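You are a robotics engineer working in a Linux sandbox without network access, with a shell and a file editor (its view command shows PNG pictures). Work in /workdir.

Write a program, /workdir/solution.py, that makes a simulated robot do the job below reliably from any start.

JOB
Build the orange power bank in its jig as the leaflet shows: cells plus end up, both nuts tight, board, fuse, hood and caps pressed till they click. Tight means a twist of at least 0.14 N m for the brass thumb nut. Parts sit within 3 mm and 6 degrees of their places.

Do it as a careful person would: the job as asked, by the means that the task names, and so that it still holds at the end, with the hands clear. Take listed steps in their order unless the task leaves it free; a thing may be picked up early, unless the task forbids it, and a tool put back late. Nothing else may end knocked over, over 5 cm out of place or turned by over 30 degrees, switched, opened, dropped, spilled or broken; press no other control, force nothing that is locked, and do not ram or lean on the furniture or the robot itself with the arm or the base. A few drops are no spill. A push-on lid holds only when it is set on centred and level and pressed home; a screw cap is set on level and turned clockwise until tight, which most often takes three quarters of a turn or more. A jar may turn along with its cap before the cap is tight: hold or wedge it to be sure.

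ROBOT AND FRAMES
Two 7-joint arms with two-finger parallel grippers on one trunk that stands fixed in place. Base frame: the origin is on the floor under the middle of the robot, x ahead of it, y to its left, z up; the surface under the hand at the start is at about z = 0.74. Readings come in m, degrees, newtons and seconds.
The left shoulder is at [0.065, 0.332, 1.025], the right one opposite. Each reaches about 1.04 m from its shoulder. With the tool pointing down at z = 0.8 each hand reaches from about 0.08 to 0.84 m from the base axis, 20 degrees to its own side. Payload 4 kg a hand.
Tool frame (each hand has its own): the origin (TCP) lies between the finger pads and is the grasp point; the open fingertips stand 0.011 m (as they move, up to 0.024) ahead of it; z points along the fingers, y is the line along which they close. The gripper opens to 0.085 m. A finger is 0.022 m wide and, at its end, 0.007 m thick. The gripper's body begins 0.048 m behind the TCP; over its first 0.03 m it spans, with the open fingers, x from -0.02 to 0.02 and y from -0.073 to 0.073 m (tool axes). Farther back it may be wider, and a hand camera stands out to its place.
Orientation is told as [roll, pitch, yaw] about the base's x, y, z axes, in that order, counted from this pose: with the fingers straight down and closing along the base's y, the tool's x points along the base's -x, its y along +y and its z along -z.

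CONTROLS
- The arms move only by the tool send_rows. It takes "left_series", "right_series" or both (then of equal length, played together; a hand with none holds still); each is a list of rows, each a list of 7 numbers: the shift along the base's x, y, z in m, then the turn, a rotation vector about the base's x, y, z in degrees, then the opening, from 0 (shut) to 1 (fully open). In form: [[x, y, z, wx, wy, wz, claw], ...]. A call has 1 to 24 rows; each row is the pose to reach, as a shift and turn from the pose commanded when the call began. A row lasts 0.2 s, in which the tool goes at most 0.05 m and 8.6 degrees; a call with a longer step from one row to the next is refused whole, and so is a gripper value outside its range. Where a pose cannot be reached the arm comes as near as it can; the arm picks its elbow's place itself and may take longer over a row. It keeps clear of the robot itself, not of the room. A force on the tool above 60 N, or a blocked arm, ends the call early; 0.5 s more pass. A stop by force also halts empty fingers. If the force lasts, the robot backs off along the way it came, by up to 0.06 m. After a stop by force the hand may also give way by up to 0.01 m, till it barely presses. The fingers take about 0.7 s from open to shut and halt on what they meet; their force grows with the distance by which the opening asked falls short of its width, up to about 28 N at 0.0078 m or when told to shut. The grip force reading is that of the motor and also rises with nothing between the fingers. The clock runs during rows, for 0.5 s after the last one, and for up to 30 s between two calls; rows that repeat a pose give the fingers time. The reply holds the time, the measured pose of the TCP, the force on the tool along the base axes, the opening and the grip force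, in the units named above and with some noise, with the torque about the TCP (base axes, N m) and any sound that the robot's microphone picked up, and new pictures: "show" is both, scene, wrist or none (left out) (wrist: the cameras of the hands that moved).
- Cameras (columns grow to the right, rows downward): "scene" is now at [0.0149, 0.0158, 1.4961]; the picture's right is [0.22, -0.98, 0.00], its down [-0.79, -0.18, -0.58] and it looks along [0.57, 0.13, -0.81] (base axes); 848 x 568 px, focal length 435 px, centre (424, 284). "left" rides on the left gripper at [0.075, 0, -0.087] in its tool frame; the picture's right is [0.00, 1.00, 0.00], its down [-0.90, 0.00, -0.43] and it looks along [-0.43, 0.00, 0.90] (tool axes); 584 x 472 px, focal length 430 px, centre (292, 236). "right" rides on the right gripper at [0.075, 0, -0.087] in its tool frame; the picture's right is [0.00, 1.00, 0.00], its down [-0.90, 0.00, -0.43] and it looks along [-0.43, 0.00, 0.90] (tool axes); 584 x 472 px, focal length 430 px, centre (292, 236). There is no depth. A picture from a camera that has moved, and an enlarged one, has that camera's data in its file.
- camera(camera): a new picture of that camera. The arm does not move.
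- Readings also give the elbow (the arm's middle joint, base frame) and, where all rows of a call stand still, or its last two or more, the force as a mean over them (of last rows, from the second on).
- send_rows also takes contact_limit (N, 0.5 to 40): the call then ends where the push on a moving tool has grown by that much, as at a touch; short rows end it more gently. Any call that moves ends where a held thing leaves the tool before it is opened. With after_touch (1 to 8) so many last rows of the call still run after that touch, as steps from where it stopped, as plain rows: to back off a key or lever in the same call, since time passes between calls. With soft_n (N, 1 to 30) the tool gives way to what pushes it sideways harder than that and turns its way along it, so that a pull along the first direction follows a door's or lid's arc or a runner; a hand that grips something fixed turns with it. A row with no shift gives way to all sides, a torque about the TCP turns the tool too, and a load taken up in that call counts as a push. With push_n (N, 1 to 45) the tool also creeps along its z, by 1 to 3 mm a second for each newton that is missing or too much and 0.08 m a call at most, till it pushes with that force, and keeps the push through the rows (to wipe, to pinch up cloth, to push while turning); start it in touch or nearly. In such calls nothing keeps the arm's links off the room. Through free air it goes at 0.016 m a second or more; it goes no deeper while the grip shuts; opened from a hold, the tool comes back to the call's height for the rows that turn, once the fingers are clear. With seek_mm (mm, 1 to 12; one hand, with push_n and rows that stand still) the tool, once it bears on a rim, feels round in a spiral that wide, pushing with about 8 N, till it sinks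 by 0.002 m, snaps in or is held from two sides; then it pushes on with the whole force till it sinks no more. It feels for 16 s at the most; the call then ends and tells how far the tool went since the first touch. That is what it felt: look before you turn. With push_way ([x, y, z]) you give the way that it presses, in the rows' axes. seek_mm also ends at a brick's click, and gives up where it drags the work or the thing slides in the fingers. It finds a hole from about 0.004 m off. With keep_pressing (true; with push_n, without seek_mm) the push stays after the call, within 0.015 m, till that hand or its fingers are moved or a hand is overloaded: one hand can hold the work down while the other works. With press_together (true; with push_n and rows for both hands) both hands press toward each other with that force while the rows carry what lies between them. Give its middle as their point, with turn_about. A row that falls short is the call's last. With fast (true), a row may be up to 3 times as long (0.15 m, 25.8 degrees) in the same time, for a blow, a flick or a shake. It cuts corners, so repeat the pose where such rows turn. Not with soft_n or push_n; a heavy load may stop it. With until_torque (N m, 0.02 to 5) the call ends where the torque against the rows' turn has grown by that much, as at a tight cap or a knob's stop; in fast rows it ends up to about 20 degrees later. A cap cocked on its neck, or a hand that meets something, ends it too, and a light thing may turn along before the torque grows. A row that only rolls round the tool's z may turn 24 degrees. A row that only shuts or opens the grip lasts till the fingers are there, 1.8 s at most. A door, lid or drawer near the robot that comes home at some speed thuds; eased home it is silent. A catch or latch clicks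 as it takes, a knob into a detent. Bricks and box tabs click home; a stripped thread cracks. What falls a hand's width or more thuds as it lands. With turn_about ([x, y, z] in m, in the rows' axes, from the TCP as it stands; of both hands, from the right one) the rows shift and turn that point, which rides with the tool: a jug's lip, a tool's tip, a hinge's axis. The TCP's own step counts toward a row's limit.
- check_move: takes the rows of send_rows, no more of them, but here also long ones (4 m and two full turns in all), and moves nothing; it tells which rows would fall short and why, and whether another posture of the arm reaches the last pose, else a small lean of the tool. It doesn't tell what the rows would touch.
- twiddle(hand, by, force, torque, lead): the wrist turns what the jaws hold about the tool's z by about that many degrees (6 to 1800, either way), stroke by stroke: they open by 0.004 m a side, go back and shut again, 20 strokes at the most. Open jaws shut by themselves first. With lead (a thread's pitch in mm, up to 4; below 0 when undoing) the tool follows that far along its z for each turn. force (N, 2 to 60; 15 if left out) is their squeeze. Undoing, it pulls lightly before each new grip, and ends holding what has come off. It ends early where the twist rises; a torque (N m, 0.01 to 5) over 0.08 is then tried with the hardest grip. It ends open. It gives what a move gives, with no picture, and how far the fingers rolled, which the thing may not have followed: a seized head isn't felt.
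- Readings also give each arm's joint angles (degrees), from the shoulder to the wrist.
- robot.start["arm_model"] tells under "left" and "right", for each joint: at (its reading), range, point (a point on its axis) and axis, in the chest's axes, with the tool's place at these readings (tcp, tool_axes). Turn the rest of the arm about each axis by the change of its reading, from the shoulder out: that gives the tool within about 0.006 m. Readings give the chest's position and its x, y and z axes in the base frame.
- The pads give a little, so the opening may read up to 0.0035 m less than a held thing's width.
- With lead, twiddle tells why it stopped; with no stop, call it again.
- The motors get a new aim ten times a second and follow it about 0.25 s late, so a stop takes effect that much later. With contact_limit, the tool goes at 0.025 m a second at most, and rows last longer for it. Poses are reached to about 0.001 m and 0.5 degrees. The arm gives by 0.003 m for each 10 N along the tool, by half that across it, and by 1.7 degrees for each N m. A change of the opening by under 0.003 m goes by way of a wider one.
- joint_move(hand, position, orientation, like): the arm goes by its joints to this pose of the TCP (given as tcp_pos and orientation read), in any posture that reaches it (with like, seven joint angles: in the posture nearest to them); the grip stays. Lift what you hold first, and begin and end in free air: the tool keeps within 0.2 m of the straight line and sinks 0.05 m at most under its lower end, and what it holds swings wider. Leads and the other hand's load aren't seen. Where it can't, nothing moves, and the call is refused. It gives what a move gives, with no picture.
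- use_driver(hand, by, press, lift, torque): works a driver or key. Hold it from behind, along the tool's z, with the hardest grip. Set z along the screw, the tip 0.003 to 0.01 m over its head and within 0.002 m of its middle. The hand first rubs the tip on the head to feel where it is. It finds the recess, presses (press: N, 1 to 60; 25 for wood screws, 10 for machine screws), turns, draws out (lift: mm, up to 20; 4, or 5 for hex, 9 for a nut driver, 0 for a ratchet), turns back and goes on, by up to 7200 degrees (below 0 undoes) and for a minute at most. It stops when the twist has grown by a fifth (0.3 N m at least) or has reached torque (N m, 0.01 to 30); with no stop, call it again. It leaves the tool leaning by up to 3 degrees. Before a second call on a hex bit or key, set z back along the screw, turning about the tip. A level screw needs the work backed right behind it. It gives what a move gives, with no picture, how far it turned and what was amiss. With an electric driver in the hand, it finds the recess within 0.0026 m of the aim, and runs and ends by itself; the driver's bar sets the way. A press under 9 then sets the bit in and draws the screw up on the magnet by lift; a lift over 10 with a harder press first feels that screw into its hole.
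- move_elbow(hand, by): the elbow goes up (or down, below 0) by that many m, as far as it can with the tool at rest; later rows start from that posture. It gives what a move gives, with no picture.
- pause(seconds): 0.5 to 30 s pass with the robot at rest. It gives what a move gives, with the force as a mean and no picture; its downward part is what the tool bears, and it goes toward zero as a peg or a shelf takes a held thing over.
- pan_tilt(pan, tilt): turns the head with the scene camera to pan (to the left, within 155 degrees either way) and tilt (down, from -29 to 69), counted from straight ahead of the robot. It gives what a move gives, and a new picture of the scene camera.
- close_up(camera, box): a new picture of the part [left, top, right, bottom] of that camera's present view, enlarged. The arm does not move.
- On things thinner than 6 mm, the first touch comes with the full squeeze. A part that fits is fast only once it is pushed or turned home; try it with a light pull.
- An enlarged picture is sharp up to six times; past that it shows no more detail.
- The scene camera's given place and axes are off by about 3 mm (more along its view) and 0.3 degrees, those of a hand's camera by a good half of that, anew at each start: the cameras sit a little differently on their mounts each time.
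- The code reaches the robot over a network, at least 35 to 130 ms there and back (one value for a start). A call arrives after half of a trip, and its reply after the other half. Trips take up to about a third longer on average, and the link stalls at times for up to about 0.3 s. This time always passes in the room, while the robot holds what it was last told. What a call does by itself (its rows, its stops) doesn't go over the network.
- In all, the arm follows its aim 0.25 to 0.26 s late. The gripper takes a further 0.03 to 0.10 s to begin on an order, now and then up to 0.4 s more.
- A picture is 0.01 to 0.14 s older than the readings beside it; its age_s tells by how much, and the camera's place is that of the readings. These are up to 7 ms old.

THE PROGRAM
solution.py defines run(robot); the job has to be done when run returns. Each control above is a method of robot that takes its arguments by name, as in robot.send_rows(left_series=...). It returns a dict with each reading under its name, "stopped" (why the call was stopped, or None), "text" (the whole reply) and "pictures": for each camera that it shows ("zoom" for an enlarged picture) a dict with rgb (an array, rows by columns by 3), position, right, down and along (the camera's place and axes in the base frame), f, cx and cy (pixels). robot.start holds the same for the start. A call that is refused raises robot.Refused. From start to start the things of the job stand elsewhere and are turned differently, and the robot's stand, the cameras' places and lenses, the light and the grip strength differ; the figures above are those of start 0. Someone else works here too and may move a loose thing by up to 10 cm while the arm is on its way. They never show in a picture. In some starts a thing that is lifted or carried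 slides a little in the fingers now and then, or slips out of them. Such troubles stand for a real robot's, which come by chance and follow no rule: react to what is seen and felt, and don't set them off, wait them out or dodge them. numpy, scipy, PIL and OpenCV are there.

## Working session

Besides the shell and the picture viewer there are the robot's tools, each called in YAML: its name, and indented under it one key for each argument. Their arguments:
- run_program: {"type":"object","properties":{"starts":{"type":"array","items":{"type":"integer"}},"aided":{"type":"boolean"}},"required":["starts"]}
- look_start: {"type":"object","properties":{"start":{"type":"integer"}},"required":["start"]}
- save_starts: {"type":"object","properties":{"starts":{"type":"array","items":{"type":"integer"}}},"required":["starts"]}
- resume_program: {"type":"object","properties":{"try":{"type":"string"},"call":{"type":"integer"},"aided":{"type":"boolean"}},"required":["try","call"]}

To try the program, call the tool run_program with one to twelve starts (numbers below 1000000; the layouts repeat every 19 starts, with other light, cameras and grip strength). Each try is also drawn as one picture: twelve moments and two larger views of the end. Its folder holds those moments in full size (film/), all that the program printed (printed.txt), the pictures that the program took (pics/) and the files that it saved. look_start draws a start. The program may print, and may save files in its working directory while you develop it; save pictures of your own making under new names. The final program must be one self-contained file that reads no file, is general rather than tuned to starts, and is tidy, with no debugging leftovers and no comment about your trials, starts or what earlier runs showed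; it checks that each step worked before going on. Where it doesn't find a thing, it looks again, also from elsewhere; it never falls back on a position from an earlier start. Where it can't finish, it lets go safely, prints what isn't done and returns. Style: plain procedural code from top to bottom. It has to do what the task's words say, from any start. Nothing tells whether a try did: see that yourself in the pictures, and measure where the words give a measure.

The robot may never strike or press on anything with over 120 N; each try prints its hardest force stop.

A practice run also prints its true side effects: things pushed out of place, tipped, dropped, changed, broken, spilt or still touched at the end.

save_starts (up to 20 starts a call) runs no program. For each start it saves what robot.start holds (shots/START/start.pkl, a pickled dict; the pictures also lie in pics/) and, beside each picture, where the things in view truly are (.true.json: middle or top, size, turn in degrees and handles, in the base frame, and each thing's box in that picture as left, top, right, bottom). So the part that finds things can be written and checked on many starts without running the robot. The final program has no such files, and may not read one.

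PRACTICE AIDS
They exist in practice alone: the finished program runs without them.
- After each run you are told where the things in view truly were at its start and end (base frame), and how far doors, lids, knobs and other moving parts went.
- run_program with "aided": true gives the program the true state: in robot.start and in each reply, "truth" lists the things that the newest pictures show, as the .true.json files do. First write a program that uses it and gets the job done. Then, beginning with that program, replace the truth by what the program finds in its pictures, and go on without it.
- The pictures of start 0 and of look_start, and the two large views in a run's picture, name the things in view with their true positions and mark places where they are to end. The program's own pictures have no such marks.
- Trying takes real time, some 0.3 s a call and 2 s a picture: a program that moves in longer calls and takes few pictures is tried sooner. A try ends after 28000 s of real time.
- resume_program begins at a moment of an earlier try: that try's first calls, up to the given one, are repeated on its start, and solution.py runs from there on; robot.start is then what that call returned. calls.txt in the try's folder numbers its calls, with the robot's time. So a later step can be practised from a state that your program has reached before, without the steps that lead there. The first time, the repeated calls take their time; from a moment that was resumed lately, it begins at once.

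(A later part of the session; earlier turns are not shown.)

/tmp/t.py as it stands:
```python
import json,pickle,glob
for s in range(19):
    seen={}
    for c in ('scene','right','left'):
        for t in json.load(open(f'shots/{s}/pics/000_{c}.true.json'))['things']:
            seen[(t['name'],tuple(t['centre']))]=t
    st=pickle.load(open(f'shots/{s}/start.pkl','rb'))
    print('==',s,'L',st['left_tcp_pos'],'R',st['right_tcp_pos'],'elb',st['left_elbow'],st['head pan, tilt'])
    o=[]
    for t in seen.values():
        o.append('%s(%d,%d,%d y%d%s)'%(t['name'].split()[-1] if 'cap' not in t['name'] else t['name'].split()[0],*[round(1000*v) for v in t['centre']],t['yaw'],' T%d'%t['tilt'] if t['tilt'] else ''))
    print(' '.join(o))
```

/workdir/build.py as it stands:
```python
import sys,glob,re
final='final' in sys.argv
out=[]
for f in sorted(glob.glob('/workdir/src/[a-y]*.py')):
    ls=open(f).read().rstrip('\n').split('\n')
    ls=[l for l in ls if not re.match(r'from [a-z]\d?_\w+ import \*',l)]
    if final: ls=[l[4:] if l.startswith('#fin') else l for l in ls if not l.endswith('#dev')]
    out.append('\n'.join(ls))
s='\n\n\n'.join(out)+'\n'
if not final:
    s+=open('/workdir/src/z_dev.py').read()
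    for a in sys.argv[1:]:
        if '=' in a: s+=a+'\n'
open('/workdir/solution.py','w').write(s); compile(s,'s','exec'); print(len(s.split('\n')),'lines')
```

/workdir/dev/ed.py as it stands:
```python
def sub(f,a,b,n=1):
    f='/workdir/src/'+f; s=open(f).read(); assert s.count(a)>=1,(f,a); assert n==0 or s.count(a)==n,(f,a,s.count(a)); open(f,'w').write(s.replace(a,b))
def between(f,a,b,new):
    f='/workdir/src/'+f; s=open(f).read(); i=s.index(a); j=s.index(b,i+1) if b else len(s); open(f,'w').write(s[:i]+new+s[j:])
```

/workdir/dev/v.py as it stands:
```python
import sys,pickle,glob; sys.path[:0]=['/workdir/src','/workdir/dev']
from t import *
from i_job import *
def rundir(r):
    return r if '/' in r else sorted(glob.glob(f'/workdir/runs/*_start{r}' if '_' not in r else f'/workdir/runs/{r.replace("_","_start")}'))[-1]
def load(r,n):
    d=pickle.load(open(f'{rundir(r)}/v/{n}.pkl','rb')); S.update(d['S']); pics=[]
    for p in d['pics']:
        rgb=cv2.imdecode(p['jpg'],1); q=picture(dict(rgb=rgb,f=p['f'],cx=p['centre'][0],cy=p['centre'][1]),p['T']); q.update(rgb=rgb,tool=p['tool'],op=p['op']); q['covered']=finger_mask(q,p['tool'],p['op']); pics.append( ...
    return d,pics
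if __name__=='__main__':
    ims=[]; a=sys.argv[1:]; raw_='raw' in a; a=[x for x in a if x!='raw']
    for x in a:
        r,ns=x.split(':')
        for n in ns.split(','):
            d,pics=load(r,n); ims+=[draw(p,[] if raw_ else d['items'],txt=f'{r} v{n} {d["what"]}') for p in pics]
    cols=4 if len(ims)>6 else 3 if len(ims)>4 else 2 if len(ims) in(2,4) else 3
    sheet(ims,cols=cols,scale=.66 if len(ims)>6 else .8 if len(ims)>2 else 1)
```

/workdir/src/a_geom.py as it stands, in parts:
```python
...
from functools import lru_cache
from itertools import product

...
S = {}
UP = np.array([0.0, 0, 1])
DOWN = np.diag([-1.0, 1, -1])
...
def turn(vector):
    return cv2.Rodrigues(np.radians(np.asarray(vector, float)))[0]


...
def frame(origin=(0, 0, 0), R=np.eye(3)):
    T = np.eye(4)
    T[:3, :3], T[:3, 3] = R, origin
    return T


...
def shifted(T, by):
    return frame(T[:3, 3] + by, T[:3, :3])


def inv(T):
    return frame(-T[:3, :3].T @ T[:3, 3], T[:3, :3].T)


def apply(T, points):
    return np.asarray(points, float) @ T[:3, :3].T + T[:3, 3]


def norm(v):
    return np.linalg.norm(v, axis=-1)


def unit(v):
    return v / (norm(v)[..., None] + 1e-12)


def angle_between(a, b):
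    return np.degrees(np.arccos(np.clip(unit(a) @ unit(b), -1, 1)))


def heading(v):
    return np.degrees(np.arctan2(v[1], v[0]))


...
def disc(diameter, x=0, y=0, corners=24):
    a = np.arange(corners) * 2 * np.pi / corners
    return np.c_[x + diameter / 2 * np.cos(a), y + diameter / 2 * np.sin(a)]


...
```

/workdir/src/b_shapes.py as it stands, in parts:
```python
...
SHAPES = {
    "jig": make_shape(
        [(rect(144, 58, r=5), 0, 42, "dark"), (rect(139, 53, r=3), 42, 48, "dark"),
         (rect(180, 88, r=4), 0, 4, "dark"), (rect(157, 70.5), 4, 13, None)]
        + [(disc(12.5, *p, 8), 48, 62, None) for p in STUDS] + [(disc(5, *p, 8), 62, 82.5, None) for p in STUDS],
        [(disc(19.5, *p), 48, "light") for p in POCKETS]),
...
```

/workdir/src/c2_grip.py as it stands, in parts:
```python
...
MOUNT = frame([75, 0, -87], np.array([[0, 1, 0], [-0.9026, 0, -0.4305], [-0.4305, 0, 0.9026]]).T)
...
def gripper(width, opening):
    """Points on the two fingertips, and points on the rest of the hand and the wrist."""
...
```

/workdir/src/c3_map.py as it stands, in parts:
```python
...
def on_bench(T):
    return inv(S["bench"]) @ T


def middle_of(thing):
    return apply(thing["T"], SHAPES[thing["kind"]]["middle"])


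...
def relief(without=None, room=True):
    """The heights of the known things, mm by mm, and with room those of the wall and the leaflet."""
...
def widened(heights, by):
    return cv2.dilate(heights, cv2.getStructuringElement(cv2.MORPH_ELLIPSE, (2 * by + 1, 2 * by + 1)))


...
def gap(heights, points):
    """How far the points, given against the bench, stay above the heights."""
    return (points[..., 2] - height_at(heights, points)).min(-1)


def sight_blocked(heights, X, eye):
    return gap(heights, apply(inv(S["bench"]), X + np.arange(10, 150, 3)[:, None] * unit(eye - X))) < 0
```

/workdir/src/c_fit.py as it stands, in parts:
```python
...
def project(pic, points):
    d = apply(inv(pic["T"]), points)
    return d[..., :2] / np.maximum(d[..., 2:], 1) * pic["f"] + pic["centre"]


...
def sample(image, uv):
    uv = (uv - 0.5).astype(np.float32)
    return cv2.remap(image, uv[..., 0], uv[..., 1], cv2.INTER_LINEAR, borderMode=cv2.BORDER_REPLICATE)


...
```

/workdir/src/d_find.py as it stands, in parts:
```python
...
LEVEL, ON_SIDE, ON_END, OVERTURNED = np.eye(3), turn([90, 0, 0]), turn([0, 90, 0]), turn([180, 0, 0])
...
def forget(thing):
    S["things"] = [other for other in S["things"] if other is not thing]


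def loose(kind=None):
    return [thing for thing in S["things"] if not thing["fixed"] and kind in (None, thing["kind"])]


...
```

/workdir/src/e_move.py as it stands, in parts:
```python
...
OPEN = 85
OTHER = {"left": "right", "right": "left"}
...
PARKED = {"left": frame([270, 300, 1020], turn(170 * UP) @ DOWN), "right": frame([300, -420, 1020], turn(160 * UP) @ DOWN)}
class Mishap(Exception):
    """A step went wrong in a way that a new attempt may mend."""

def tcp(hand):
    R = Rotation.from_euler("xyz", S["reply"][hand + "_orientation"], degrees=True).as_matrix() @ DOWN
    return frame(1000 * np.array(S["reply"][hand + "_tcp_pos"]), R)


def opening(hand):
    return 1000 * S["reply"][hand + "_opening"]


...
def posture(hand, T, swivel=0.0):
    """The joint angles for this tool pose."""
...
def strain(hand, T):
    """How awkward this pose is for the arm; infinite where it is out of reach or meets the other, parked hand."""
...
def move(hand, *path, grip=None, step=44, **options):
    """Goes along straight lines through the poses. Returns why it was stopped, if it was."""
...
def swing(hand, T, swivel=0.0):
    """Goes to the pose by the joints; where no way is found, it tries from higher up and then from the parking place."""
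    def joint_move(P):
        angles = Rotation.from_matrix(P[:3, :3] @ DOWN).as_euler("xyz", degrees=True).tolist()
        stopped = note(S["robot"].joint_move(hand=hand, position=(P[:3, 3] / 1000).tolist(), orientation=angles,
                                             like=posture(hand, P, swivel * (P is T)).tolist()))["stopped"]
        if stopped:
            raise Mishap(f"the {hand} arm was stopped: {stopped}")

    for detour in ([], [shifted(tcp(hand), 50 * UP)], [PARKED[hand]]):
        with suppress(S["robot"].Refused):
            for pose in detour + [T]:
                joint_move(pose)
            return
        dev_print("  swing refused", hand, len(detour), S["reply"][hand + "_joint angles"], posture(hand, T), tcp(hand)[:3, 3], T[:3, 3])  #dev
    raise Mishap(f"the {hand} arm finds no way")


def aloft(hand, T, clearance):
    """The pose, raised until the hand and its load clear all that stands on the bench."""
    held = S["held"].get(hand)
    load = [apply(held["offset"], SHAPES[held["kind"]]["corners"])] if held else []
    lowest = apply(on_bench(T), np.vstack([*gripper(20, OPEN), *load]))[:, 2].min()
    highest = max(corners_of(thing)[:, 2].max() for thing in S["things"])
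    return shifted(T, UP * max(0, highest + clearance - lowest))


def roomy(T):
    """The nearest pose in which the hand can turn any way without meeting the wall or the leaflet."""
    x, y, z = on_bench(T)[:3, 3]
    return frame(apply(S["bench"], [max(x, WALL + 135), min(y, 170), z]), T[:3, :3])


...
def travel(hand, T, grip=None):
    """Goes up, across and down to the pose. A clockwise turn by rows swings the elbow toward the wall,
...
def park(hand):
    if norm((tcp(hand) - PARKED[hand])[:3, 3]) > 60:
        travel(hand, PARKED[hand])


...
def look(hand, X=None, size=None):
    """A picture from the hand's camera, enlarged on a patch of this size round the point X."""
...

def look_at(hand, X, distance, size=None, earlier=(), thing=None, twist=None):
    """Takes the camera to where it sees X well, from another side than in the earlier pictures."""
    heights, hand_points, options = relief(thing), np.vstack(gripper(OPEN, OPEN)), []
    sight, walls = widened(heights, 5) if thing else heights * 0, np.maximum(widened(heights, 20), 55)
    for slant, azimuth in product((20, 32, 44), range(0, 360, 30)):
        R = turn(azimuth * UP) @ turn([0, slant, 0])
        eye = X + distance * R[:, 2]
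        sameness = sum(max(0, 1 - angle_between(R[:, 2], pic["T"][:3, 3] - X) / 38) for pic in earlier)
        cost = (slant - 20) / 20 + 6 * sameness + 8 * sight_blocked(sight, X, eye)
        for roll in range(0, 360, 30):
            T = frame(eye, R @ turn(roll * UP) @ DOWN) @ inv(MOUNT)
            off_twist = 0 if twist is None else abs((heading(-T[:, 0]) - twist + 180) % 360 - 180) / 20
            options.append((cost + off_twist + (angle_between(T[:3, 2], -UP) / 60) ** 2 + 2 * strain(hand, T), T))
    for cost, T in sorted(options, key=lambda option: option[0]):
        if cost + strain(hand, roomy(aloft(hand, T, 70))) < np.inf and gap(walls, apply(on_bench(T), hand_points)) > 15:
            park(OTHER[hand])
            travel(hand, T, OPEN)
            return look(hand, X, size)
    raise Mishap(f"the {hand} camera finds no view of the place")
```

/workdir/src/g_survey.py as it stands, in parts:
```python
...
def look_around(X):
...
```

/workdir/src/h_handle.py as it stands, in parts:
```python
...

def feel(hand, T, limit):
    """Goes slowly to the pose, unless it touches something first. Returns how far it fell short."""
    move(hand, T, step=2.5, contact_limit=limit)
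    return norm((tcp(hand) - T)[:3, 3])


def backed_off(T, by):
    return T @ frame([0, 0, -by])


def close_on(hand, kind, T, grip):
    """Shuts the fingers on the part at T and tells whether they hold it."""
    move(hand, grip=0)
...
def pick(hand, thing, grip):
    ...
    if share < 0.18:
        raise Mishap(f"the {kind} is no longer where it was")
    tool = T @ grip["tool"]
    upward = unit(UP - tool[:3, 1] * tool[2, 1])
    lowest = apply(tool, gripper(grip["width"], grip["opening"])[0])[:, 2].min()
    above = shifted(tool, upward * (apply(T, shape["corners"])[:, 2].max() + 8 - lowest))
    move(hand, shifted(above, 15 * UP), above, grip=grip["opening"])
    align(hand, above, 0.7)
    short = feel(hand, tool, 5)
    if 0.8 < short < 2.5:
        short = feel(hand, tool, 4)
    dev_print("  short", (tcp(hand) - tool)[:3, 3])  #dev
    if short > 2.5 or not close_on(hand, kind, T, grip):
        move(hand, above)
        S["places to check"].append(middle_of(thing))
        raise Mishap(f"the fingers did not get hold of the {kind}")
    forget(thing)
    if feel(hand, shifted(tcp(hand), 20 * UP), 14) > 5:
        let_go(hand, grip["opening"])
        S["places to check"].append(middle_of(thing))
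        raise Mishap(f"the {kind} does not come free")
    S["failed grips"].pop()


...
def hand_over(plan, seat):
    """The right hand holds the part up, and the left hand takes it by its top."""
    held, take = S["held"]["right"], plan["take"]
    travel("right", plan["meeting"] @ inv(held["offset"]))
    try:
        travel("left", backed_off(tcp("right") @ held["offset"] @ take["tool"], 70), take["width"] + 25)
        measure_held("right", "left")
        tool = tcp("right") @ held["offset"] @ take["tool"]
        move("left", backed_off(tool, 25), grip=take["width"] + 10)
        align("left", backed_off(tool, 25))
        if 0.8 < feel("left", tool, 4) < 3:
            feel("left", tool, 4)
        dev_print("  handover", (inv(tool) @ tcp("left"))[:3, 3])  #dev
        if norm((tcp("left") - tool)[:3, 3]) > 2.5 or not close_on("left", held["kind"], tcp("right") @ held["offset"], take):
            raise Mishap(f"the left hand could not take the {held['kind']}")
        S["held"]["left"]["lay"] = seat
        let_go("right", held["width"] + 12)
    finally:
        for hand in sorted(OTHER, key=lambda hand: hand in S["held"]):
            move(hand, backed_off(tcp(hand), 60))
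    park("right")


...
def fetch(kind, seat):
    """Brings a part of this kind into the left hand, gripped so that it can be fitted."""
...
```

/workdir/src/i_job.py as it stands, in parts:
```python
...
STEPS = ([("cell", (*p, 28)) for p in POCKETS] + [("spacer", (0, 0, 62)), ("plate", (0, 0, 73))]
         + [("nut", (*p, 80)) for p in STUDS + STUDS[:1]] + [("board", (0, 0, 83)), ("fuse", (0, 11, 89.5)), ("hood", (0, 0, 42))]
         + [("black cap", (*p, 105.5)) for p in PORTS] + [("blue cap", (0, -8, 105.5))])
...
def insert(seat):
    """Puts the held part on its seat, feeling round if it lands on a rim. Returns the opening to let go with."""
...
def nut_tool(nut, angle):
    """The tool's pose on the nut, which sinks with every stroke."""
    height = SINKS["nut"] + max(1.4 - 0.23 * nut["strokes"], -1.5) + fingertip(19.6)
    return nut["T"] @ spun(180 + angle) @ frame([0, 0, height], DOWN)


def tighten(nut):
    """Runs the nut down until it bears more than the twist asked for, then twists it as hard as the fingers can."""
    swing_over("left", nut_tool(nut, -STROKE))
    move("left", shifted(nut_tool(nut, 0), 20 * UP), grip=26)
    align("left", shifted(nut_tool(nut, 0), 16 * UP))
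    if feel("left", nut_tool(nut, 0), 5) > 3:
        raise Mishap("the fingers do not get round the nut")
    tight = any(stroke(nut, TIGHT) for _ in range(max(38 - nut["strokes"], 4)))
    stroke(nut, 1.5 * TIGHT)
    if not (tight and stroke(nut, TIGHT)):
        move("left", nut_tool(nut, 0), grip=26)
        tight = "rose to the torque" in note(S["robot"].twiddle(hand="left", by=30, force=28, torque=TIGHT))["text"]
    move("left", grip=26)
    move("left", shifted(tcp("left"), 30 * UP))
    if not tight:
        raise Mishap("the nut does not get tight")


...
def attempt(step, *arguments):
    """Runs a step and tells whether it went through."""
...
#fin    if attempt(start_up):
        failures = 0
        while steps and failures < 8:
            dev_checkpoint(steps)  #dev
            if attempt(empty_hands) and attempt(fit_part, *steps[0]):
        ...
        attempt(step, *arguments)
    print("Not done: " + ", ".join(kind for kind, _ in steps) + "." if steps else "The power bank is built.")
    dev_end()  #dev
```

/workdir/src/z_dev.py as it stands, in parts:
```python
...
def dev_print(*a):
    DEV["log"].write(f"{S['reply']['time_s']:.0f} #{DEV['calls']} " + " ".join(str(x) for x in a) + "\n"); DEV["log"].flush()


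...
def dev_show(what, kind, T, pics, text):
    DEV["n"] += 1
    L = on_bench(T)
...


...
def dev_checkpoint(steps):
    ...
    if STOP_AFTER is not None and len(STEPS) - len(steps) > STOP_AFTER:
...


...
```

View /tmp/a.png

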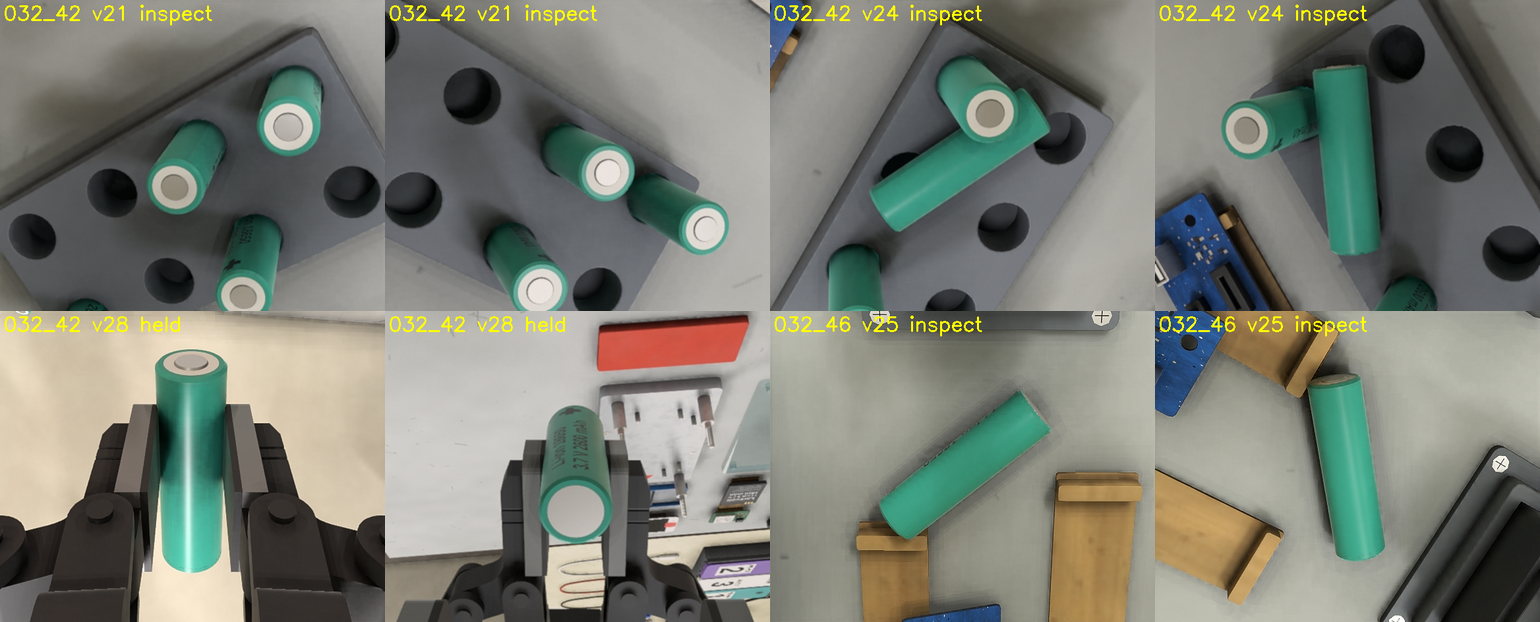

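```bash
cd /workdir/dev; cat > p1.py <<'E'
from v import *
import re
def button(T,pic):
    rays = apply(T, np.array([np.c_[disc(d), np.full(24, 64.5)] for d in np.arange(4, 11.5, 0.5)]))
    g=sample(pic["log"], project(pic, rays)).mean(2)
    return np.median(np.ptp(g, axis=0)), np.percentile(np.ptp(g,axis=0),30)
F=frame([0,0,64.5],OVERTURNED)
for r in ['032_41','032_42','032_43','032_44','032_46','032_48']:
    out=[]
    for l in open(rundir(r)+'/log.txt',errors='ignore'):
        m=re.search(r'(inspect|seated|held) v(\d+) cell',l)
        if not m: continue
        d,pics=load(r,m[2]); T=d['items'][0][1]
        if m[1]=='held' and len(pics)==1: continue
        for p in pics:
            for nm,P in (('+',T),('-',T@F)):
                c=unit(p['T'][:3,3]-apply(P,[0,0,64.5]))@P[:3,2]
                if c>.3: out.append(f"{m[1][0]}{m[2]}{nm}:{button(P,p)[0]:.2f}")
    print(r,' '.join(out))
E
python p1.py
```

```text
032_41 i2+:0.39 i2+:0.41 s5+:0.46 i6+:0.42 i6+:0.28 s9+:0.41 i10+:0.35 i10+:0.41 s13+:0.46 i14+:0.39 i14+:0.34 s17+:0.46 i18+:0.38 i18+:0.34 s21+:0.37 i22+:0.35 i22+:0.37 s25+:0.42 i26+:0.41 i26+:0.40 s29+:0.39 i30+:0.40 i30+:0.40 i34+:0.32 i34+:0.37 s37+:0.40
032_42 i2+:0.28 i2+:0.37 s5+:0.40 i6+:0.33 i6+:0.25 i9+:0.26 i9+:0.34 s12+:0.38 i13+:0.26 i13+:0.36 s16+:0.40 i17+:0.34 i17+:0.24 s20+:0.38 i21+:0.29 i21+:0.26 h28-:0.26 h28+:0.03 s30+:0.02 i31+:0.26 i31+:0.34 s34+:0.37 i35+:0.36 i35+:0.26 s38+:0.35 i39+:0.29 i39+:0.29 s42+:0.28
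032_43 i2+:0.33 i2+:0.33 s5+:0.33 i6+:0.25 i6+:0.34 s9+:0.38 i10+:0.19 i10+:0.29 s13+:0.37 i14+:0.33 i14+:0.24 s17+:0.31 i18+:0.22 i18+:0.33 s21+:0.33 i22+:0.25 i22+:0.33 s25+:0.27 i26+:0.25 i26+:0.36 s29+:0.38 i30+:0.35 i30+:0.27 s33+:0.34
032_44 i2+:0.34 i2+:0.35 s5+:0.36 i6+:0.28 i6+:0.34 s9+:0.40 i10+:0.29 i10+:0.37 s13+:0.42 i14+:0.37 i14+:0.34 s17+:0.42 i18+:0.35 i18+:0.36 s22+:0.36 i23+:0.31 i23+:0.35 s26+:0.42 i27+:0.32 i27+:0.30 s30+:0.38 i31+:0.36 i31+:0.33 s34+:0.34
032_46 i2+:0.47 i2+:0.39 s5+:0.55 i6+:0.37 i6+:0.36 s9+:0.42 i10+:0.43 i10+:0.38 s13+:0.45 i14+:0.38 i14+:0.40 s17+:0.51 i18+:0.44 i18+:0.38 s21+:0.42 i22+:0.36 i22+:0.43 h29-:0.32 h29+:0.02 s31+:0.02 i32+:0.36 i32+:0.40 s35+:0.52 i36+:0.53 i36+:0.38 s39+:0.51
032_48 i2+:0.34 i2+:0.33 s5+:0.40 i6+:0.39 i6+:0.36 s9+:0.29 i10+:0.33 i10+:0.36 s13+:0.30 i14+:0.32 i14+:0.35 s17+:0.29 i18+:0.34 i18+:0.34 s21+:0.39 i22+:0.34 i22+:0.36 s25+:0.38 i26+:0.34 i26+:0.36 s29+:0.33 i30+:0.38 i30+:0.34 s33+:0.40
```

```bash
cd /workdir/dev; cat > /tmp/e1.py <<'E'
import sys; sys.path.insert(0,'/workdir/dev')
from ed import *
# swing: refusal is passed on
between('e_move.py','''    for detour in ([], [shifted(tcp(hand), 50 * UP)], [PARKED[hand]]):''','''def aloft(''','''    for detour in ([], [shifted(tcp(hand), 50 * UP)], [PARKED[hand]]):
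        with suppress(S["robot"].Refused):
            for pose in detour + [T]:
                joint_move(pose)
            return
        dev_print("  swing refused", hand, len(detour), S["reply"][hand + "_joint angles"], posture(hand, T), tcp(hand)[:3, 3], T[:3, 3])  #dev
    raise NoWay(f"the {hand} arm finds no way")


''')
sub('e_move.py','''def tcp(hand):''','''class NoWay(Mishap):
    """The arm finds no way to a pose."""


def tcp(hand):''')
between('e_move.py','def look_at(',None,'''def look_at(hand, X, distance, size=None, earlier=(), thing=None, twist=None, facing=None):
    """Takes the camera to where it sees X well: from another side than in the earlier pictures,
    with about this twist of the hand, or from about the direction in which a face at X is facing."""
    heights, hand_points, options = relief(thing), np.vstack(gripper(OPEN, OPEN)), []
    sight, walls = widened(heights, 5) if thing else heights * 0, np.maximum(widened(heights, 20), 55)
    for slant, azimuth in product((20, 32, 44), range(0, 360, 30)):
        R = turn(azimuth * UP) @ turn([0, slant, 0])
        eye = X + distance * R[:, 2]
        sameness = sum(max(0, 1 - angle_between(R[:, 2], pic["T"][:3, 3] - X) / 38) for pic in earlier)
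        cost = (slant - 20) / 20 + 6 * sameness + 8 * sight_blocked(sight, X, eye)
        cost += 0 if facing is None else angle_between(R[:, 2], facing) / 5
        for roll in range(0, 360, 30):
            T = frame(eye, R @ turn(roll * UP) @ DOWN) @ inv(MOUNT)
            off_twist = 0 if twist is None else abs((heading(-T[:, 0]) - twist + 180) % 360 - 180) / 20
            options.append((cost + off_twist + (angle_between(T[:3, 2], -UP) / 60) ** 2 + 2 * strain(hand, T), T))
    views = (T for cost, T in sorted(options, key=lambda option: option[0])
             if cost + strain(hand, roomy(aloft(hand, T, 70))) < np.inf and gap(walls, apply(on_bench(T), hand_points)) > 15)
    park(OTHER[hand])
    for T in islice(views, 0, 16, 4):
        with suppress(NoWay):
            travel(hand, T, OPEN)
            return look(hand, X, size)
    raise Mishap(f"the {hand} camera finds no view of the place")
''')
sub('a_geom.py','from itertools import product','from itertools import islice, product')
# feel / approach
between('h_handle.py','def feel(','def backed_off','''def feel(hand, T, limit):
    """Goes slowly to the pose. Returns how far from it a touch stopped the hand."""
    return norm((tcp(hand) - T)[:3, 3]) if move(hand, T, step=2.5, contact_limit=limit) else 0.0


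def approach(hand, T):
    """Feels its way to the pose, correcting its aim shortly before. Tells whether it got there."""
    way = unit((tcp(hand) - T)[:3, 3])
    return feel(hand, shifted(T, 4 * way), 5) == 0 and feel(hand, T, 5) < 2.5


''')
between('h_handle.py','    short = feel(hand, tool, 5)','        move(hand, above)\n','''    if not (approach(hand, tool) and close_on(hand, kind, T, grip)):
        dev_print("  short", (tcp(hand) - tool)[:3, 3], opening(hand))  #dev
''')
sub('h_handle.py','''    forget(thing)
    if feel(''','''    dev_print("  got", (tcp(hand) - tool)[:3, 3], f"{opening(hand):.1f}")  #dev
    forget(thing)
    if feel(''')
between('h_handle.py','        if 0.8 < feel("left", tool, 4) < 3:','            raise Mishap(f"the left hand could not','''        if not (approach("left", tool) and close_on("left", held["kind"], tcp("right") @ held["offset"], take)):
''')
sub('i_job.py','''    if feel("left", nut_tool(nut, 0), 5) > 3:''','''    if not approach("left", nut_tool(nut, 0)):''')
sub('i_job.py','''", ".join(kind for kind, _ in steps)''','''", ".join(kind for kind, _ in dict.fromkeys(steps))''')
E
python /tmp/e1.py; cd /workdir; cat dev/t2.py | head -40; cat dev/par.sh; sed -n 1,30p dev/t6.py
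```

```text
from t import *
ims=[]
for s in map(int,sys.argv[1:]):
    t0=time.time(); O=raw(s); S['bench']=J=O['jig']; L=pickle.load(open(f'sv/cal{s}.pkl','rb'))[0]; pics=[mkw(O[f'sweep{i}'],L) for i in range(6)]; S['dbg']=[]
    S['things']=[dict(kind='jig',T=J,fixed=True)]; S['mistaken']=[]; S['ground']=bench_colour(pics); take_stock(pics); known=S['things']
    out=[]
    for t in O['things']:
        k,T=tpose(t); c=[x for x in known if x['kind']==k]
        if not c: out.append(f'{k} MISSING'); continue
        x=min(c,key=lambda x:norm(middle_of(x)-np.array(t['centre'])*1000)); d=norm(middle_of(x)-np.array(t['centre'])*1000); dy=(heading(x['T'][:,0])-t['yaw']+180)%360-180
        if k in('fuse','black cap'): dy=(dy+90)%180-90
        if k in ROUND: dy=0
        if d>4 or abs(dy)>6 or abs(tilt(x['T'])-t['tilt'])>8: out.append(f'{k} d={d:.0f} dyaw={dy:.0f} tilt {tilt(x["T"]):.0f}/{t["tilt"]}')
    acc=lambda T:any(T is x['T'] for x in known)
    lo=[f'{k}:{a:.2f}/{m:.2f}' for k,T,a,m in S['dbg'] if acc(T) and a<.35]; hi=[f'{k}:{a:.2f}/{m:.2f}' for k,T,a,m in S['dbg'] if not acc(T) and a>.25 and k in SMALL and not any(norm(middle_of(x)-apply(T,SHAPES[k]['middle']))<11 for x in known)]
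    print(s,len(known),f'{time.time()-t0:.0f}s',out,'LO',lo,'HI',hi,flush=True)
    pickle.dump(known,open(f'sv/known{s}.pkl','wb'))
ims=[draw(p,[(x['kind'],x['T']) for x in known]) for p in pics]
for im,p in zip(ims,pics): im[...,1][p['covered']]+=40
sheet(ims)
export OMP_NUM_THREADS=1 OPENBLAS_NUM_THREADS=1; (python $1 19 21 23 25 27 29 31 33 35 37 > /tmp/o1 2>&1 & python $1 20 22 24 26 28 30 32 34 36 >/tmp/o2 2>&1; wait); sort -s -n -k1,1 /tmp/o1 /tmp/o2 | tr -d "'"
from t import *
from f_plan import *
SEAT={'cell':(-36,12,28),'spacer':(0,0,62),'plate':(0,0,73),'nut':(57,9,80),'board':(0,0,83),'fuse':(0,11,89.5),'hood':(0,0,42),'black cap':(24,-8,105.5),'blue cap':(0,-8,105.5)}
for s in map(int,sys.argv[1:]):
    O=raw(s); S['bench']=J=O['jig']; S['things']=pickle.load(open(f'sv/known{s}.pkl','rb')); S['failed grips']=[]; S['held']={}
    S['reply']={'left_joint angles':[8,-10,0,120,0,70,0],'right_joint angles':[-20,0,0,115,0,65,0]}; out=[]; T0=time.time()
    for kind in SEAT:
        th=loose(kind)
        if kind=='cell': th=sorted(th,key=lambda t:middle_of(t)[1])[-1:]
        for n,t in enumerate(th):
            c=[np.array(x['centre'])*1000 for x in O['things'] if NAME[x['name']]==kind]; c=min(c,key=lambda c:norm(c-middle_of(t))) if c else None
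            if kind in ('nut','fuse','blue cap') and c is not None and norm(c-middle_of(t))<12: t['T']=shifted(t['T'],c-middle_of(t))
            t['T']=levelled(kind,t['T'])
            if kind=='nut': t['T']=frame([*t['T'][:2,3],740])
            t0=time.time(); maps=obstacle_maps(t); seat=J@frame(np.multiply(SEAT[kind],(1-2*n,1,1))); g=grips('left',kind,[t['T'],shifted(seat,-.5*UP)],maps)
            if g and g[0]['cost']<6:
                g=g[0]; T=t['T']@g['tool']
                if g['cost']>1.6: out.append(f"{kind[:5]} {g['cost']:.1f} l{angle_between(T[:3,2],-UP):.0f}")
            else:
                p=plan_handover(t,seat,maps)
                out.append(f"{kind[:5]} "+(f"(A{g[0]['cost']:.0f})" if g else '')+(f"B{p['cost']:.1f}" if p else 'C'+str([round(x['cost'],1) for h in('left','right') for x in grips(h,kind,[t['T']],maps)])))
            if time.time()-t0>4: out.append(f'[{kind} {time.time()-t0:.0f}s]')
            t['T']=seat if kind!='cell' else shifted(seat,-20*UP); t['fixed']=True
    print(s,'; '.join(out).replace('np.float64',''),f'{time.time()-T0:.0f}s',flush=True)
```

```bash
cd /workdir; cat >> src/z_dev.py <<'E'


DROPS = None


def dev_drops():
    rng = np.random.default_rng(int(abs(S["bench"][0, 3]) * 1000))
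    for kind, seat, spot in zip(DROPS, [S["bench"] @ frame(dict(STEPS)[k]) for k in DROPS], [(-150, -170), (20, -200), (120, -110), (200, -200)]):
        def one():
            fetch(kind, seat)
            held = S["held"]["left"]
            X = apply(S["bench"], [*spot, 150])
            options = [frame(X, turn(yaw * UP) @ turn([0, lean, 0]) @ DOWN) for yaw in range(0, 360, 15) for lean in (-82, 82)]
            T = min(options, key=lambda T: strain("left", T) + 5 * (T[2, 0] < 0))
            travel("left", T)
            S["held"].pop("left")
            move("left", shifted(T, 40 * UP), grip=OPEN, step=5)
            S["places to check"].append(X)
            dev_print("dropped", kind)
        attempt(one)
    dev_checkpoint(list(STEPS))
    for X in S["places to check"]:
        look_around(X)
    for t in S["reply"].get("truth", []): dev_print(t)
    for kind in DROPS:
        for t in loose(kind):
            pics = []
            for _ in range(4):
                pics.append(look_at("left", middle_of(t), 260, SHAPES[kind]["size"] + 50, pics, t))
            dev_show("data", kind, t["T"], pics, "")
    raise Enough
E
python - <<'E'
import sys; sys.path.insert(0,'/workdir/dev')
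from ed import *
sub('i_job.py','''        failures = 0
''','''        failures = 0
        dev_drops() if DROPS else 0  #dev
''')
E
python build.py 'DROPS=["board","plate","spacer","hood"]'
```

```text
1589 lines
```

run_program:
  starts: [39,40,45,47,41,43]

```text
start 39: the program ran to its end; ended at 459 s after 251 calls; force stops 0; side effects: bank plate on the floor; picture: runs/033_start39/film.png
truly, at the start (base frame, m): teal cell middle [0.736, 0.44, 0.775], turned -130.0 degrees; teal cell middle [0.736, 0.4, 0.775], turned -93.0 degrees; teal cell middle [0.736, 0.36, 0.775], turned -56.0 degrees; teal cell middle [0.736, 0.32, 0.775], turned -19.0 degrees; teal cell middle [0.474, 0.344, 0.772], turned -76.0 degrees; teal cell middle [0.694, 0.4, 0.775], turned 55.0 degrees; teal cell middle [0.694, 0.36, 0.775], turned 92.0 degrees; teal cell middle [0.694, 0.32, 0.775], turned 129.0 degrees; white cell spacer middle [0.509, 0.02, 0.746], turned -91.0 degrees; red contact plate middle [0.47, 0.175, 0.748], turned -35.0 degrees; brass thumb nut middle [0.705, 0.088, 0.745], turned -146.0 degrees; brass thumb nut middle [0.738, 0.251, 0.745], turned -131.0 degrees; blue control board middle [0.622, 0.371, 0.757], turned -95.0 degrees; yellow fuse middle [0.569, -0.028, 0.743], turned -104.0 degrees; orange hood middle [0.691, -0.026, 0.771], turned -102.0 degrees; blue button cap middle [0.663, 0.1, 0.746], turned -171.0 degrees
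truly, at the end (base frame, m): teal cell middle [0.736, 0.44, 0.775], turned -130.0 degrees; teal cell middle [0.736, 0.4, 0.775], turned -93.0 degrees; teal cell middle [0.736, 0.36, 0.775], turned -56.0 degrees; teal cell middle [0.736, 0.32, 0.775], turned -19.0 degrees; teal cell middle [0.474, 0.344, 0.772], turned -76.0 degrees; teal cell middle [0.694, 0.4, 0.775], turned 55.0 degrees; teal cell middle [0.694, 0.36, 0.775], turned 92.0 degrees; teal cell middle [0.694, 0.32, 0.775], turned 129.0 degrees; white cell spacer middle [0.486, 0.089, 0.746], turned -91.0 degrees; brass thumb nut middle [0.738, 0.251, 0.745], turned -131.0 degrees; blue control board middle [0.51, 0.344, 0.753], turned -113.0 degrees; yellow fuse middle [0.569, -0.028, 0.743], turned -104.0 degrees; orange hood middle [0.383, -0.016, 0.771], turned 52.0 degrees; black dust cap middle [0.75, 0.199, 0.746], turned 98.0 degrees; black cell case middle [0.59, 0.205, 0.783], turned -90.0 degrees; red press pad middle [0.59, -0.153, 0.744], turned 0.0 degrees
[206s] Trouble: the left arm was stopped: stopped (left hand): the arm was blocked; the commanded pose is now the measured one.
[289s] Trouble: the fingers did not get hold of the spacer.
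[459s] Cut short.

start 40: the program ran to its end; ended at 577 s after 306 calls; force stops 0; side effects: none; picture: runs/033_start40/film.png
truly, at the start (base frame, m): teal cell middle [0.736, 0.44, 0.775], turned -130.0 degrees; teal cell middle [0.736, 0.4, 0.775], turned -93.0 degrees; teal cell middle [0.736, 0.36, 0.775], turned -56.0 degrees; teal cell middle [0.736, 0.32, 0.775], turned -19.0 degrees; teal cell middle [0.694, 0.44, 0.775], turned 18.0 degrees; teal cell middle [0.694, 0.4, 0.775], turned 55.0 degrees; teal cell middle [0.694, 0.36, 0.775], turned 92.0 degrees; teal cell middle [0.694, 0.32, 0.775], turned 129.0 degrees; white cell spacer middle [0.516, -0.027, 0.746], turned -86.0 degrees; red contact plate middle [0.46, 0.144, 0.748], turned 66.0 degrees; brass thumb nut middle [0.728, 0.211, 0.745], turned -127.0 degrees; brass thumb nut middle [0.653, 0.266, 0.745], turned -68.0 degrees; blue control board middle [0.493, 0.317, 0.748], turned -97.0 degrees; yellow fuse middle [0.507, -0.137, 0.743], turned 49.0 degrees; orange hood middle [0.725, 0.05, 0.771], turned 94.0 degrees; blue button cap middle [0.689, 0.161, 0.746], turned 140.0 degrees
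truly, at the end (base frame, m): teal cell middle [0.736, 0.44, 0.775], turned -130.0 degrees; teal cell middle [0.736, 0.4, 0.775], turned -93.0 degrees; teal cell middle [0.736, 0.36, 0.775], turned -56.0 degrees; teal cell middle [0.736, 0.32, 0.775], turned -19.0 degrees; teal cell middle [0.694, 0.44, 0.775], turned 18.0 degrees; teal cell middle [0.694, 0.4, 0.775], turned 55.0 degrees; teal cell middle [0.694, 0.36, 0.775], turned 92.0 degrees; teal cell middle [0.694, 0.32, 0.775], turned 129.0 degrees; white cell spacer middle [0.568, 0.021, 0.752], turned -62.0 degrees; red contact plate middle [0.318, 0.299, 0.746], turned 89.0 degrees; brass thumb nut middle [0.728, 0.211, 0.745], turned -127.0 degrees; blue control board middle [0.322, 0.469, 0.746], turned -91.0 degrees; yellow fuse middle [0.507, -0.137, 0.743], turned 49.0 degrees; orange hood middle [0.408, 0.037, 0.812], turned 49.0 degrees; black dust cap middle [0.454, 0.082, 0.746], turned 80.0 degrees; black dust cap middle [0.616, 0.108, 0.745], turned 167.0 degrees
[577s] Cut short.

start 45: the program ran to its end; ended at 596 s after 325 calls; force stops 0; side effects: none; picture: runs/033_start45/film.png
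truly, at the start (base frame, m): teal cell middle [0.736, 0.49, 0.775], turned -130.0 degrees; teal cell middle [0.736, 0.45, 0.775], turned -93.0 degrees; teal cell middle [0.736, 0.41, 0.775], turned -56.0 degrees; teal cell middle [0.736, 0.37, 0.775], turned -19.0 degrees; teal cell middle [0.595, 0.533, 0.772], turned 61.0 degrees; teal cell middle [0.694, 0.45, 0.775], turned 55.0 degrees; teal cell middle [0.694, 0.41, 0.775], turned 92.0 degrees; teal cell middle [0.694, 0.37, 0.775], turned 129.0 degrees; white cell spacer middle [0.433, 0.165, 0.746], turned -62.0 degrees; red contact plate middle [0.407, 0.374, 0.748], turned -7.0 degrees; brass thumb nut middle [0.685, 0.288, 0.745], turned 65.0 degrees; brass thumb nut middle [0.666, 0.162, 0.745], turned 140.0 degrees; blue control board middle [0.629, 0.426, 0.757], turned -87.0 degrees; yellow fuse middle [0.646, 0.237, 0.743], turned -74.0 degrees; orange hood middle [0.743, 0.151, 0.771], turned -78.0 degrees; blue button cap middle [0.609, -0.071, 0.754], turned 18.0 degrees
truly, at the end (base frame, m): teal cell middle [0.736, 0.49, 0.775], turned -130.0 degrees; teal cell middle [0.736, 0.45, 0.775], turned -93.0 degrees; teal cell middle [0.736, 0.41, 0.775], turned -56.0 degrees; teal cell middle [0.736, 0.37, 0.775], turned -19.0 degrees; teal cell middle [0.694, 0.45, 0.775], turned 55.0 degrees; teal cell middle [0.694, 0.41, 0.775], turned 92.0 degrees; teal cell middle [0.694, 0.37, 0.775], turned 129.0 degrees; white cell spacer middle [0.319, 0.315, 0.746], turned -79.0 degrees; red contact plate middle [0.286, 0.116, 0.748], turned 144.0 degrees; brass thumb nut middle [0.685, 0.288, 0.745], turned 65.0 degrees; brass thumb nut middle [0.666, 0.162, 0.745], turned 140.0 degrees; blue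 control board middle [0.394, 0.506, 0.748], turned -33.0 degrees; orange hood middle [0.3, 0.202, 0.771], turned 125.0 degrees; blue button cap middle [0.609, -0.071, 0.754], turned 18.0 degrees; black dust cap middle [0.491, 0.057, 0.746], turned -83.0 degrees; black dust cap middle [0.425, 0.111, 0.746], turned 107.0 degrees
[376s] Trouble: the spacer slipped out of the left hand.
[596s] Cut short.

start 47: the program ran to its end; ended at 550 s after 302 calls; force stops 0; side effects: none; picture: runs/033_start47/film.png
truly, at the start (base frame, m): teal cell middle [0.686, 0.49, 0.775], turned -130.0 degrees; teal cell middle [0.686, 0.45, 0.775], turned -93.0 degrees; teal cell middle [0.686, 0.41, 0.775], turned -56.0 degrees; teal cell middle [0.686, 0.37, 0.775], turned -19.0 degrees; teal cell middle [0.644, 0.49, 0.775], turned 18.0 degrees; teal cell middle [0.644, 0.45, 0.775], turned 55.0 degrees; teal cell middle [0.644, 0.41, 0.775], turned 92.0 degrees; teal cell middle [0.644, 0.37, 0.775], turned 129.0 degrees; white cell spacer middle [0.43, 0.075, 0.746], turned -79.0 degrees; red contact plate middle [0.4, 0.268, 0.748], turned 15.0 degrees; brass thumb nut middle [0.68, 0.048, 0.745], turned -109.0 degrees; brass thumb nut middle [0.66, -0.037, 0.745], turned 23.0 degrees; blue control board middle [0.548, 0.489, 0.754], turned -87.0 degrees; orange hood middle [0.675, 0.152, 0.771], turned -2.0 degrees; blue button cap middle [0.523, -0.028, 0.746], turned -167.0 degrees; black dust cap middle [0.553, 0.044, 0.746], turned 70.0 degrees
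truly, at the end (base frame, m): teal cell middle [0.686, 0.49, 0.775], turned -130.0 degrees; teal cell middle [0.686, 0.45, 0.775], turned -93.0 degrees; teal cell middle [0.686, 0.41, 0.775], turned -56.0 degrees; teal cell middle [0.686, 0.37, 0.775], turned -19.0 degrees; teal cell middle [0.644, 0.37, 0.775], turned 129.0 degrees; white cell spacer middle [0.385, 0.054, 0.746], turned -121.0 degrees; red contact plate middle [0.278, 0.311, 0.749], turned -78.0 degrees; brass thumb nut middle [0.68, 0.048, 0.745], turned -109.0 degrees; brass thumb nut middle [0.66, -0.037, 0.745], turned 23.0 degrees; blue control board middle [0.332, 0.314, 0.748], turned 55.0 degrees; orange hood middle [0.305, 0.147, 0.769], turned 125.0 degrees; blue button cap middle [0.523, -0.028, 0.746], turned -167.0 degrees; black dust cap middle [0.553, 0.044, 0.746], turned 70.0 degrees; black dust cap middle [0.438, -0.086, 0.746], turned -50.0 degrees; black cell case middle [0.54, 0.255, 0.783], turned -90.0 degrees; blue phone body middle [0.54, -0.52, 0.744], turned 0.0 degrees
[550s] Cut short.

start 41: the program ran to its end; ended at 529 s after 272 calls; force stops 0; side effects: none; picture: runs/033_start41/film.png
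truly, at the start (base frame, m): teal cell middle [0.686, 0.39, 0.775], turned -130.0 degrees; teal cell middle [0.686, 0.35, 0.775], turned -93.0 degrees; teal cell middle [0.686, 0.31, 0.775], turned -56.0 degrees; teal cell middle [0.686, 0.27, 0.775], turned -19.0 degrees; teal cell middle [0.644, 0.39, 0.775], turned 18.0 degrees; teal cell middle [0.644, 0.35, 0.775], turned 55.0 degrees; teal cell middle [0.644, 0.31, 0.775], turned 92.0 degrees; teal cell middle [0.644, 0.27, 0.775], turned 129.0 degrees; white cell spacer middle [0.427, -0.062, 0.746], turned -92.0 degrees; red contact plate middle [0.358, 0.198, 0.748], turned 41.0 degrees; brass thumb nut middle [0.654, 0.167, 0.745], turned 124.0 degrees; brass thumb nut middle [0.502, -0.06, 0.745], turned 178.0 degrees; blue control board middle [0.578, 0.345, 0.757], turned -95.0 degrees; yellow fuse middle [0.667, -0.103, 0.743], turned 174.0 degrees; orange hood middle [0.671, -0.027, 0.771], turned 165.0 degrees; blue button cap middle [0.622, 0.071, 0.746], turned 136.0 degrees
truly, at the end (base frame, m): teal cell middle [0.686, 0.39, 0.775], turned -130.0 degrees; teal cell middle [0.686, 0.35, 0.775], turned -93.0 degrees; teal cell middle [0.686, 0.31, 0.775], turned -56.0 degrees; teal cell middle [0.686, 0.27, 0.775], turned -19.0 degrees; teal cell middle [0.644, 0.39, 0.775], turned 18.0 degrees; teal cell middle [0.644, 0.35, 0.775], turned 55.0 degrees; teal cell middle [0.644, 0.31, 0.775], turned 92.0 degrees; teal cell middle [0.644, 0.27, 0.775], turned 129.0 degrees; white cell spacer middle [0.396, -0.037, 0.746], turned -127.0 degrees; red contact plate middle [0.235, 0.234, 0.746], turned 78.0 degrees; brass thumb nut middle [0.654, 0.167, 0.745], turned 124.0 degrees; brass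 thumb nut middle [0.502, -0.06, 0.745], turned 178.0 degrees; blue control board middle [0.313, 0.422, 0.748], turned -43.0 degrees; yellow fuse middle [0.667, -0.103, 0.743], turned 174.0 degrees; orange hood middle [0.309, 0.052, 0.769], turned -70.0 degrees; black dust cap middle [0.619, 0.207, 0.746], turned 167.0 degrees
[332s] Trouble: the spacer slipped out of the left hand.
[529s] Cut short.

start 43: the program ran to its end; ended at 570 s after 296 calls; force stops 0; side effects: none; picture: runs/033_start43/film.png
truly, at the start (base frame, m): teal cell middle [0.736, 0.39, 0.775], turned -130.0 degrees; teal cell middle [0.736, 0.35, 0.775], turned -93.0 degrees; teal cell middle [0.736, 0.31, 0.775], turned -56.0 degrees; teal cell middle [0.736, 0.27, 0.775], turned -19.0 degrees; teal cell middle [0.694, 0.39, 0.775], turned 18.0 degrees; teal cell middle [0.694, 0.35, 0.775], turned 55.0 degrees; teal cell middle [0.694, 0.31, 0.775], turned 92.0 degrees; teal cell middle [0.694, 0.27, 0.775], turned 129.0 degrees; white cell spacer middle [0.457, 0.045, 0.746], turned -55.0 degrees; red contact plate middle [0.432, 0.308, 0.748], turned -75.0 degrees; brass thumb nut middle [0.585, 0.011, 0.745], turned 64.0 degrees; brass thumb nut middle [0.728, 0.156, 0.745], turned -56.0 degrees; blue control board middle [0.627, 0.309, 0.756], turned -83.0 degrees; yellow fuse middle [0.541, -0.148, 0.743], turned 51.0 degrees; orange hood middle [0.686, -0.02, 0.771], turned -90.0 degrees; blue button cap middle [0.683, 0.107, 0.746], turned -39.0 degrees
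truly, at the end (base frame, m): white cell spacer middle [0.436, -0.046, 0.746], turned -118.0 degrees; red contact plate middle [0.265, 0.032, 0.748], turned -169.0 degrees; brass thumb nut middle [0.585, 0.011, 0.745], turned 64.0 degrees; blue control board middle [0.373, 0.399, 0.748], turned -58.0 degrees; yellow fuse middle [0.541, -0.148, 0.743], turned 51.0 degrees; orange hood middle [0.372, 0.067, 0.769], turned -54.0 degrees; black dust cap middle [0.523, -0.094, 0.746], turned -35.0 degrees; black dust cap middle [0.782, 0.024, 0.746], turned 179.0 degrees; black cell case middle [0.59, 0.155, 0.783], turned -90.0 degrees; red press pad middle [0.59, -0.29, 0.744], turned 0.0 degrees; red press pad middle [0.59, -0.203, 0.744], turned 0.0 degrees; blue phone body middle [0.59, -0.62, 0.744], turned 0.0 degrees
[570s] Cut short.
```

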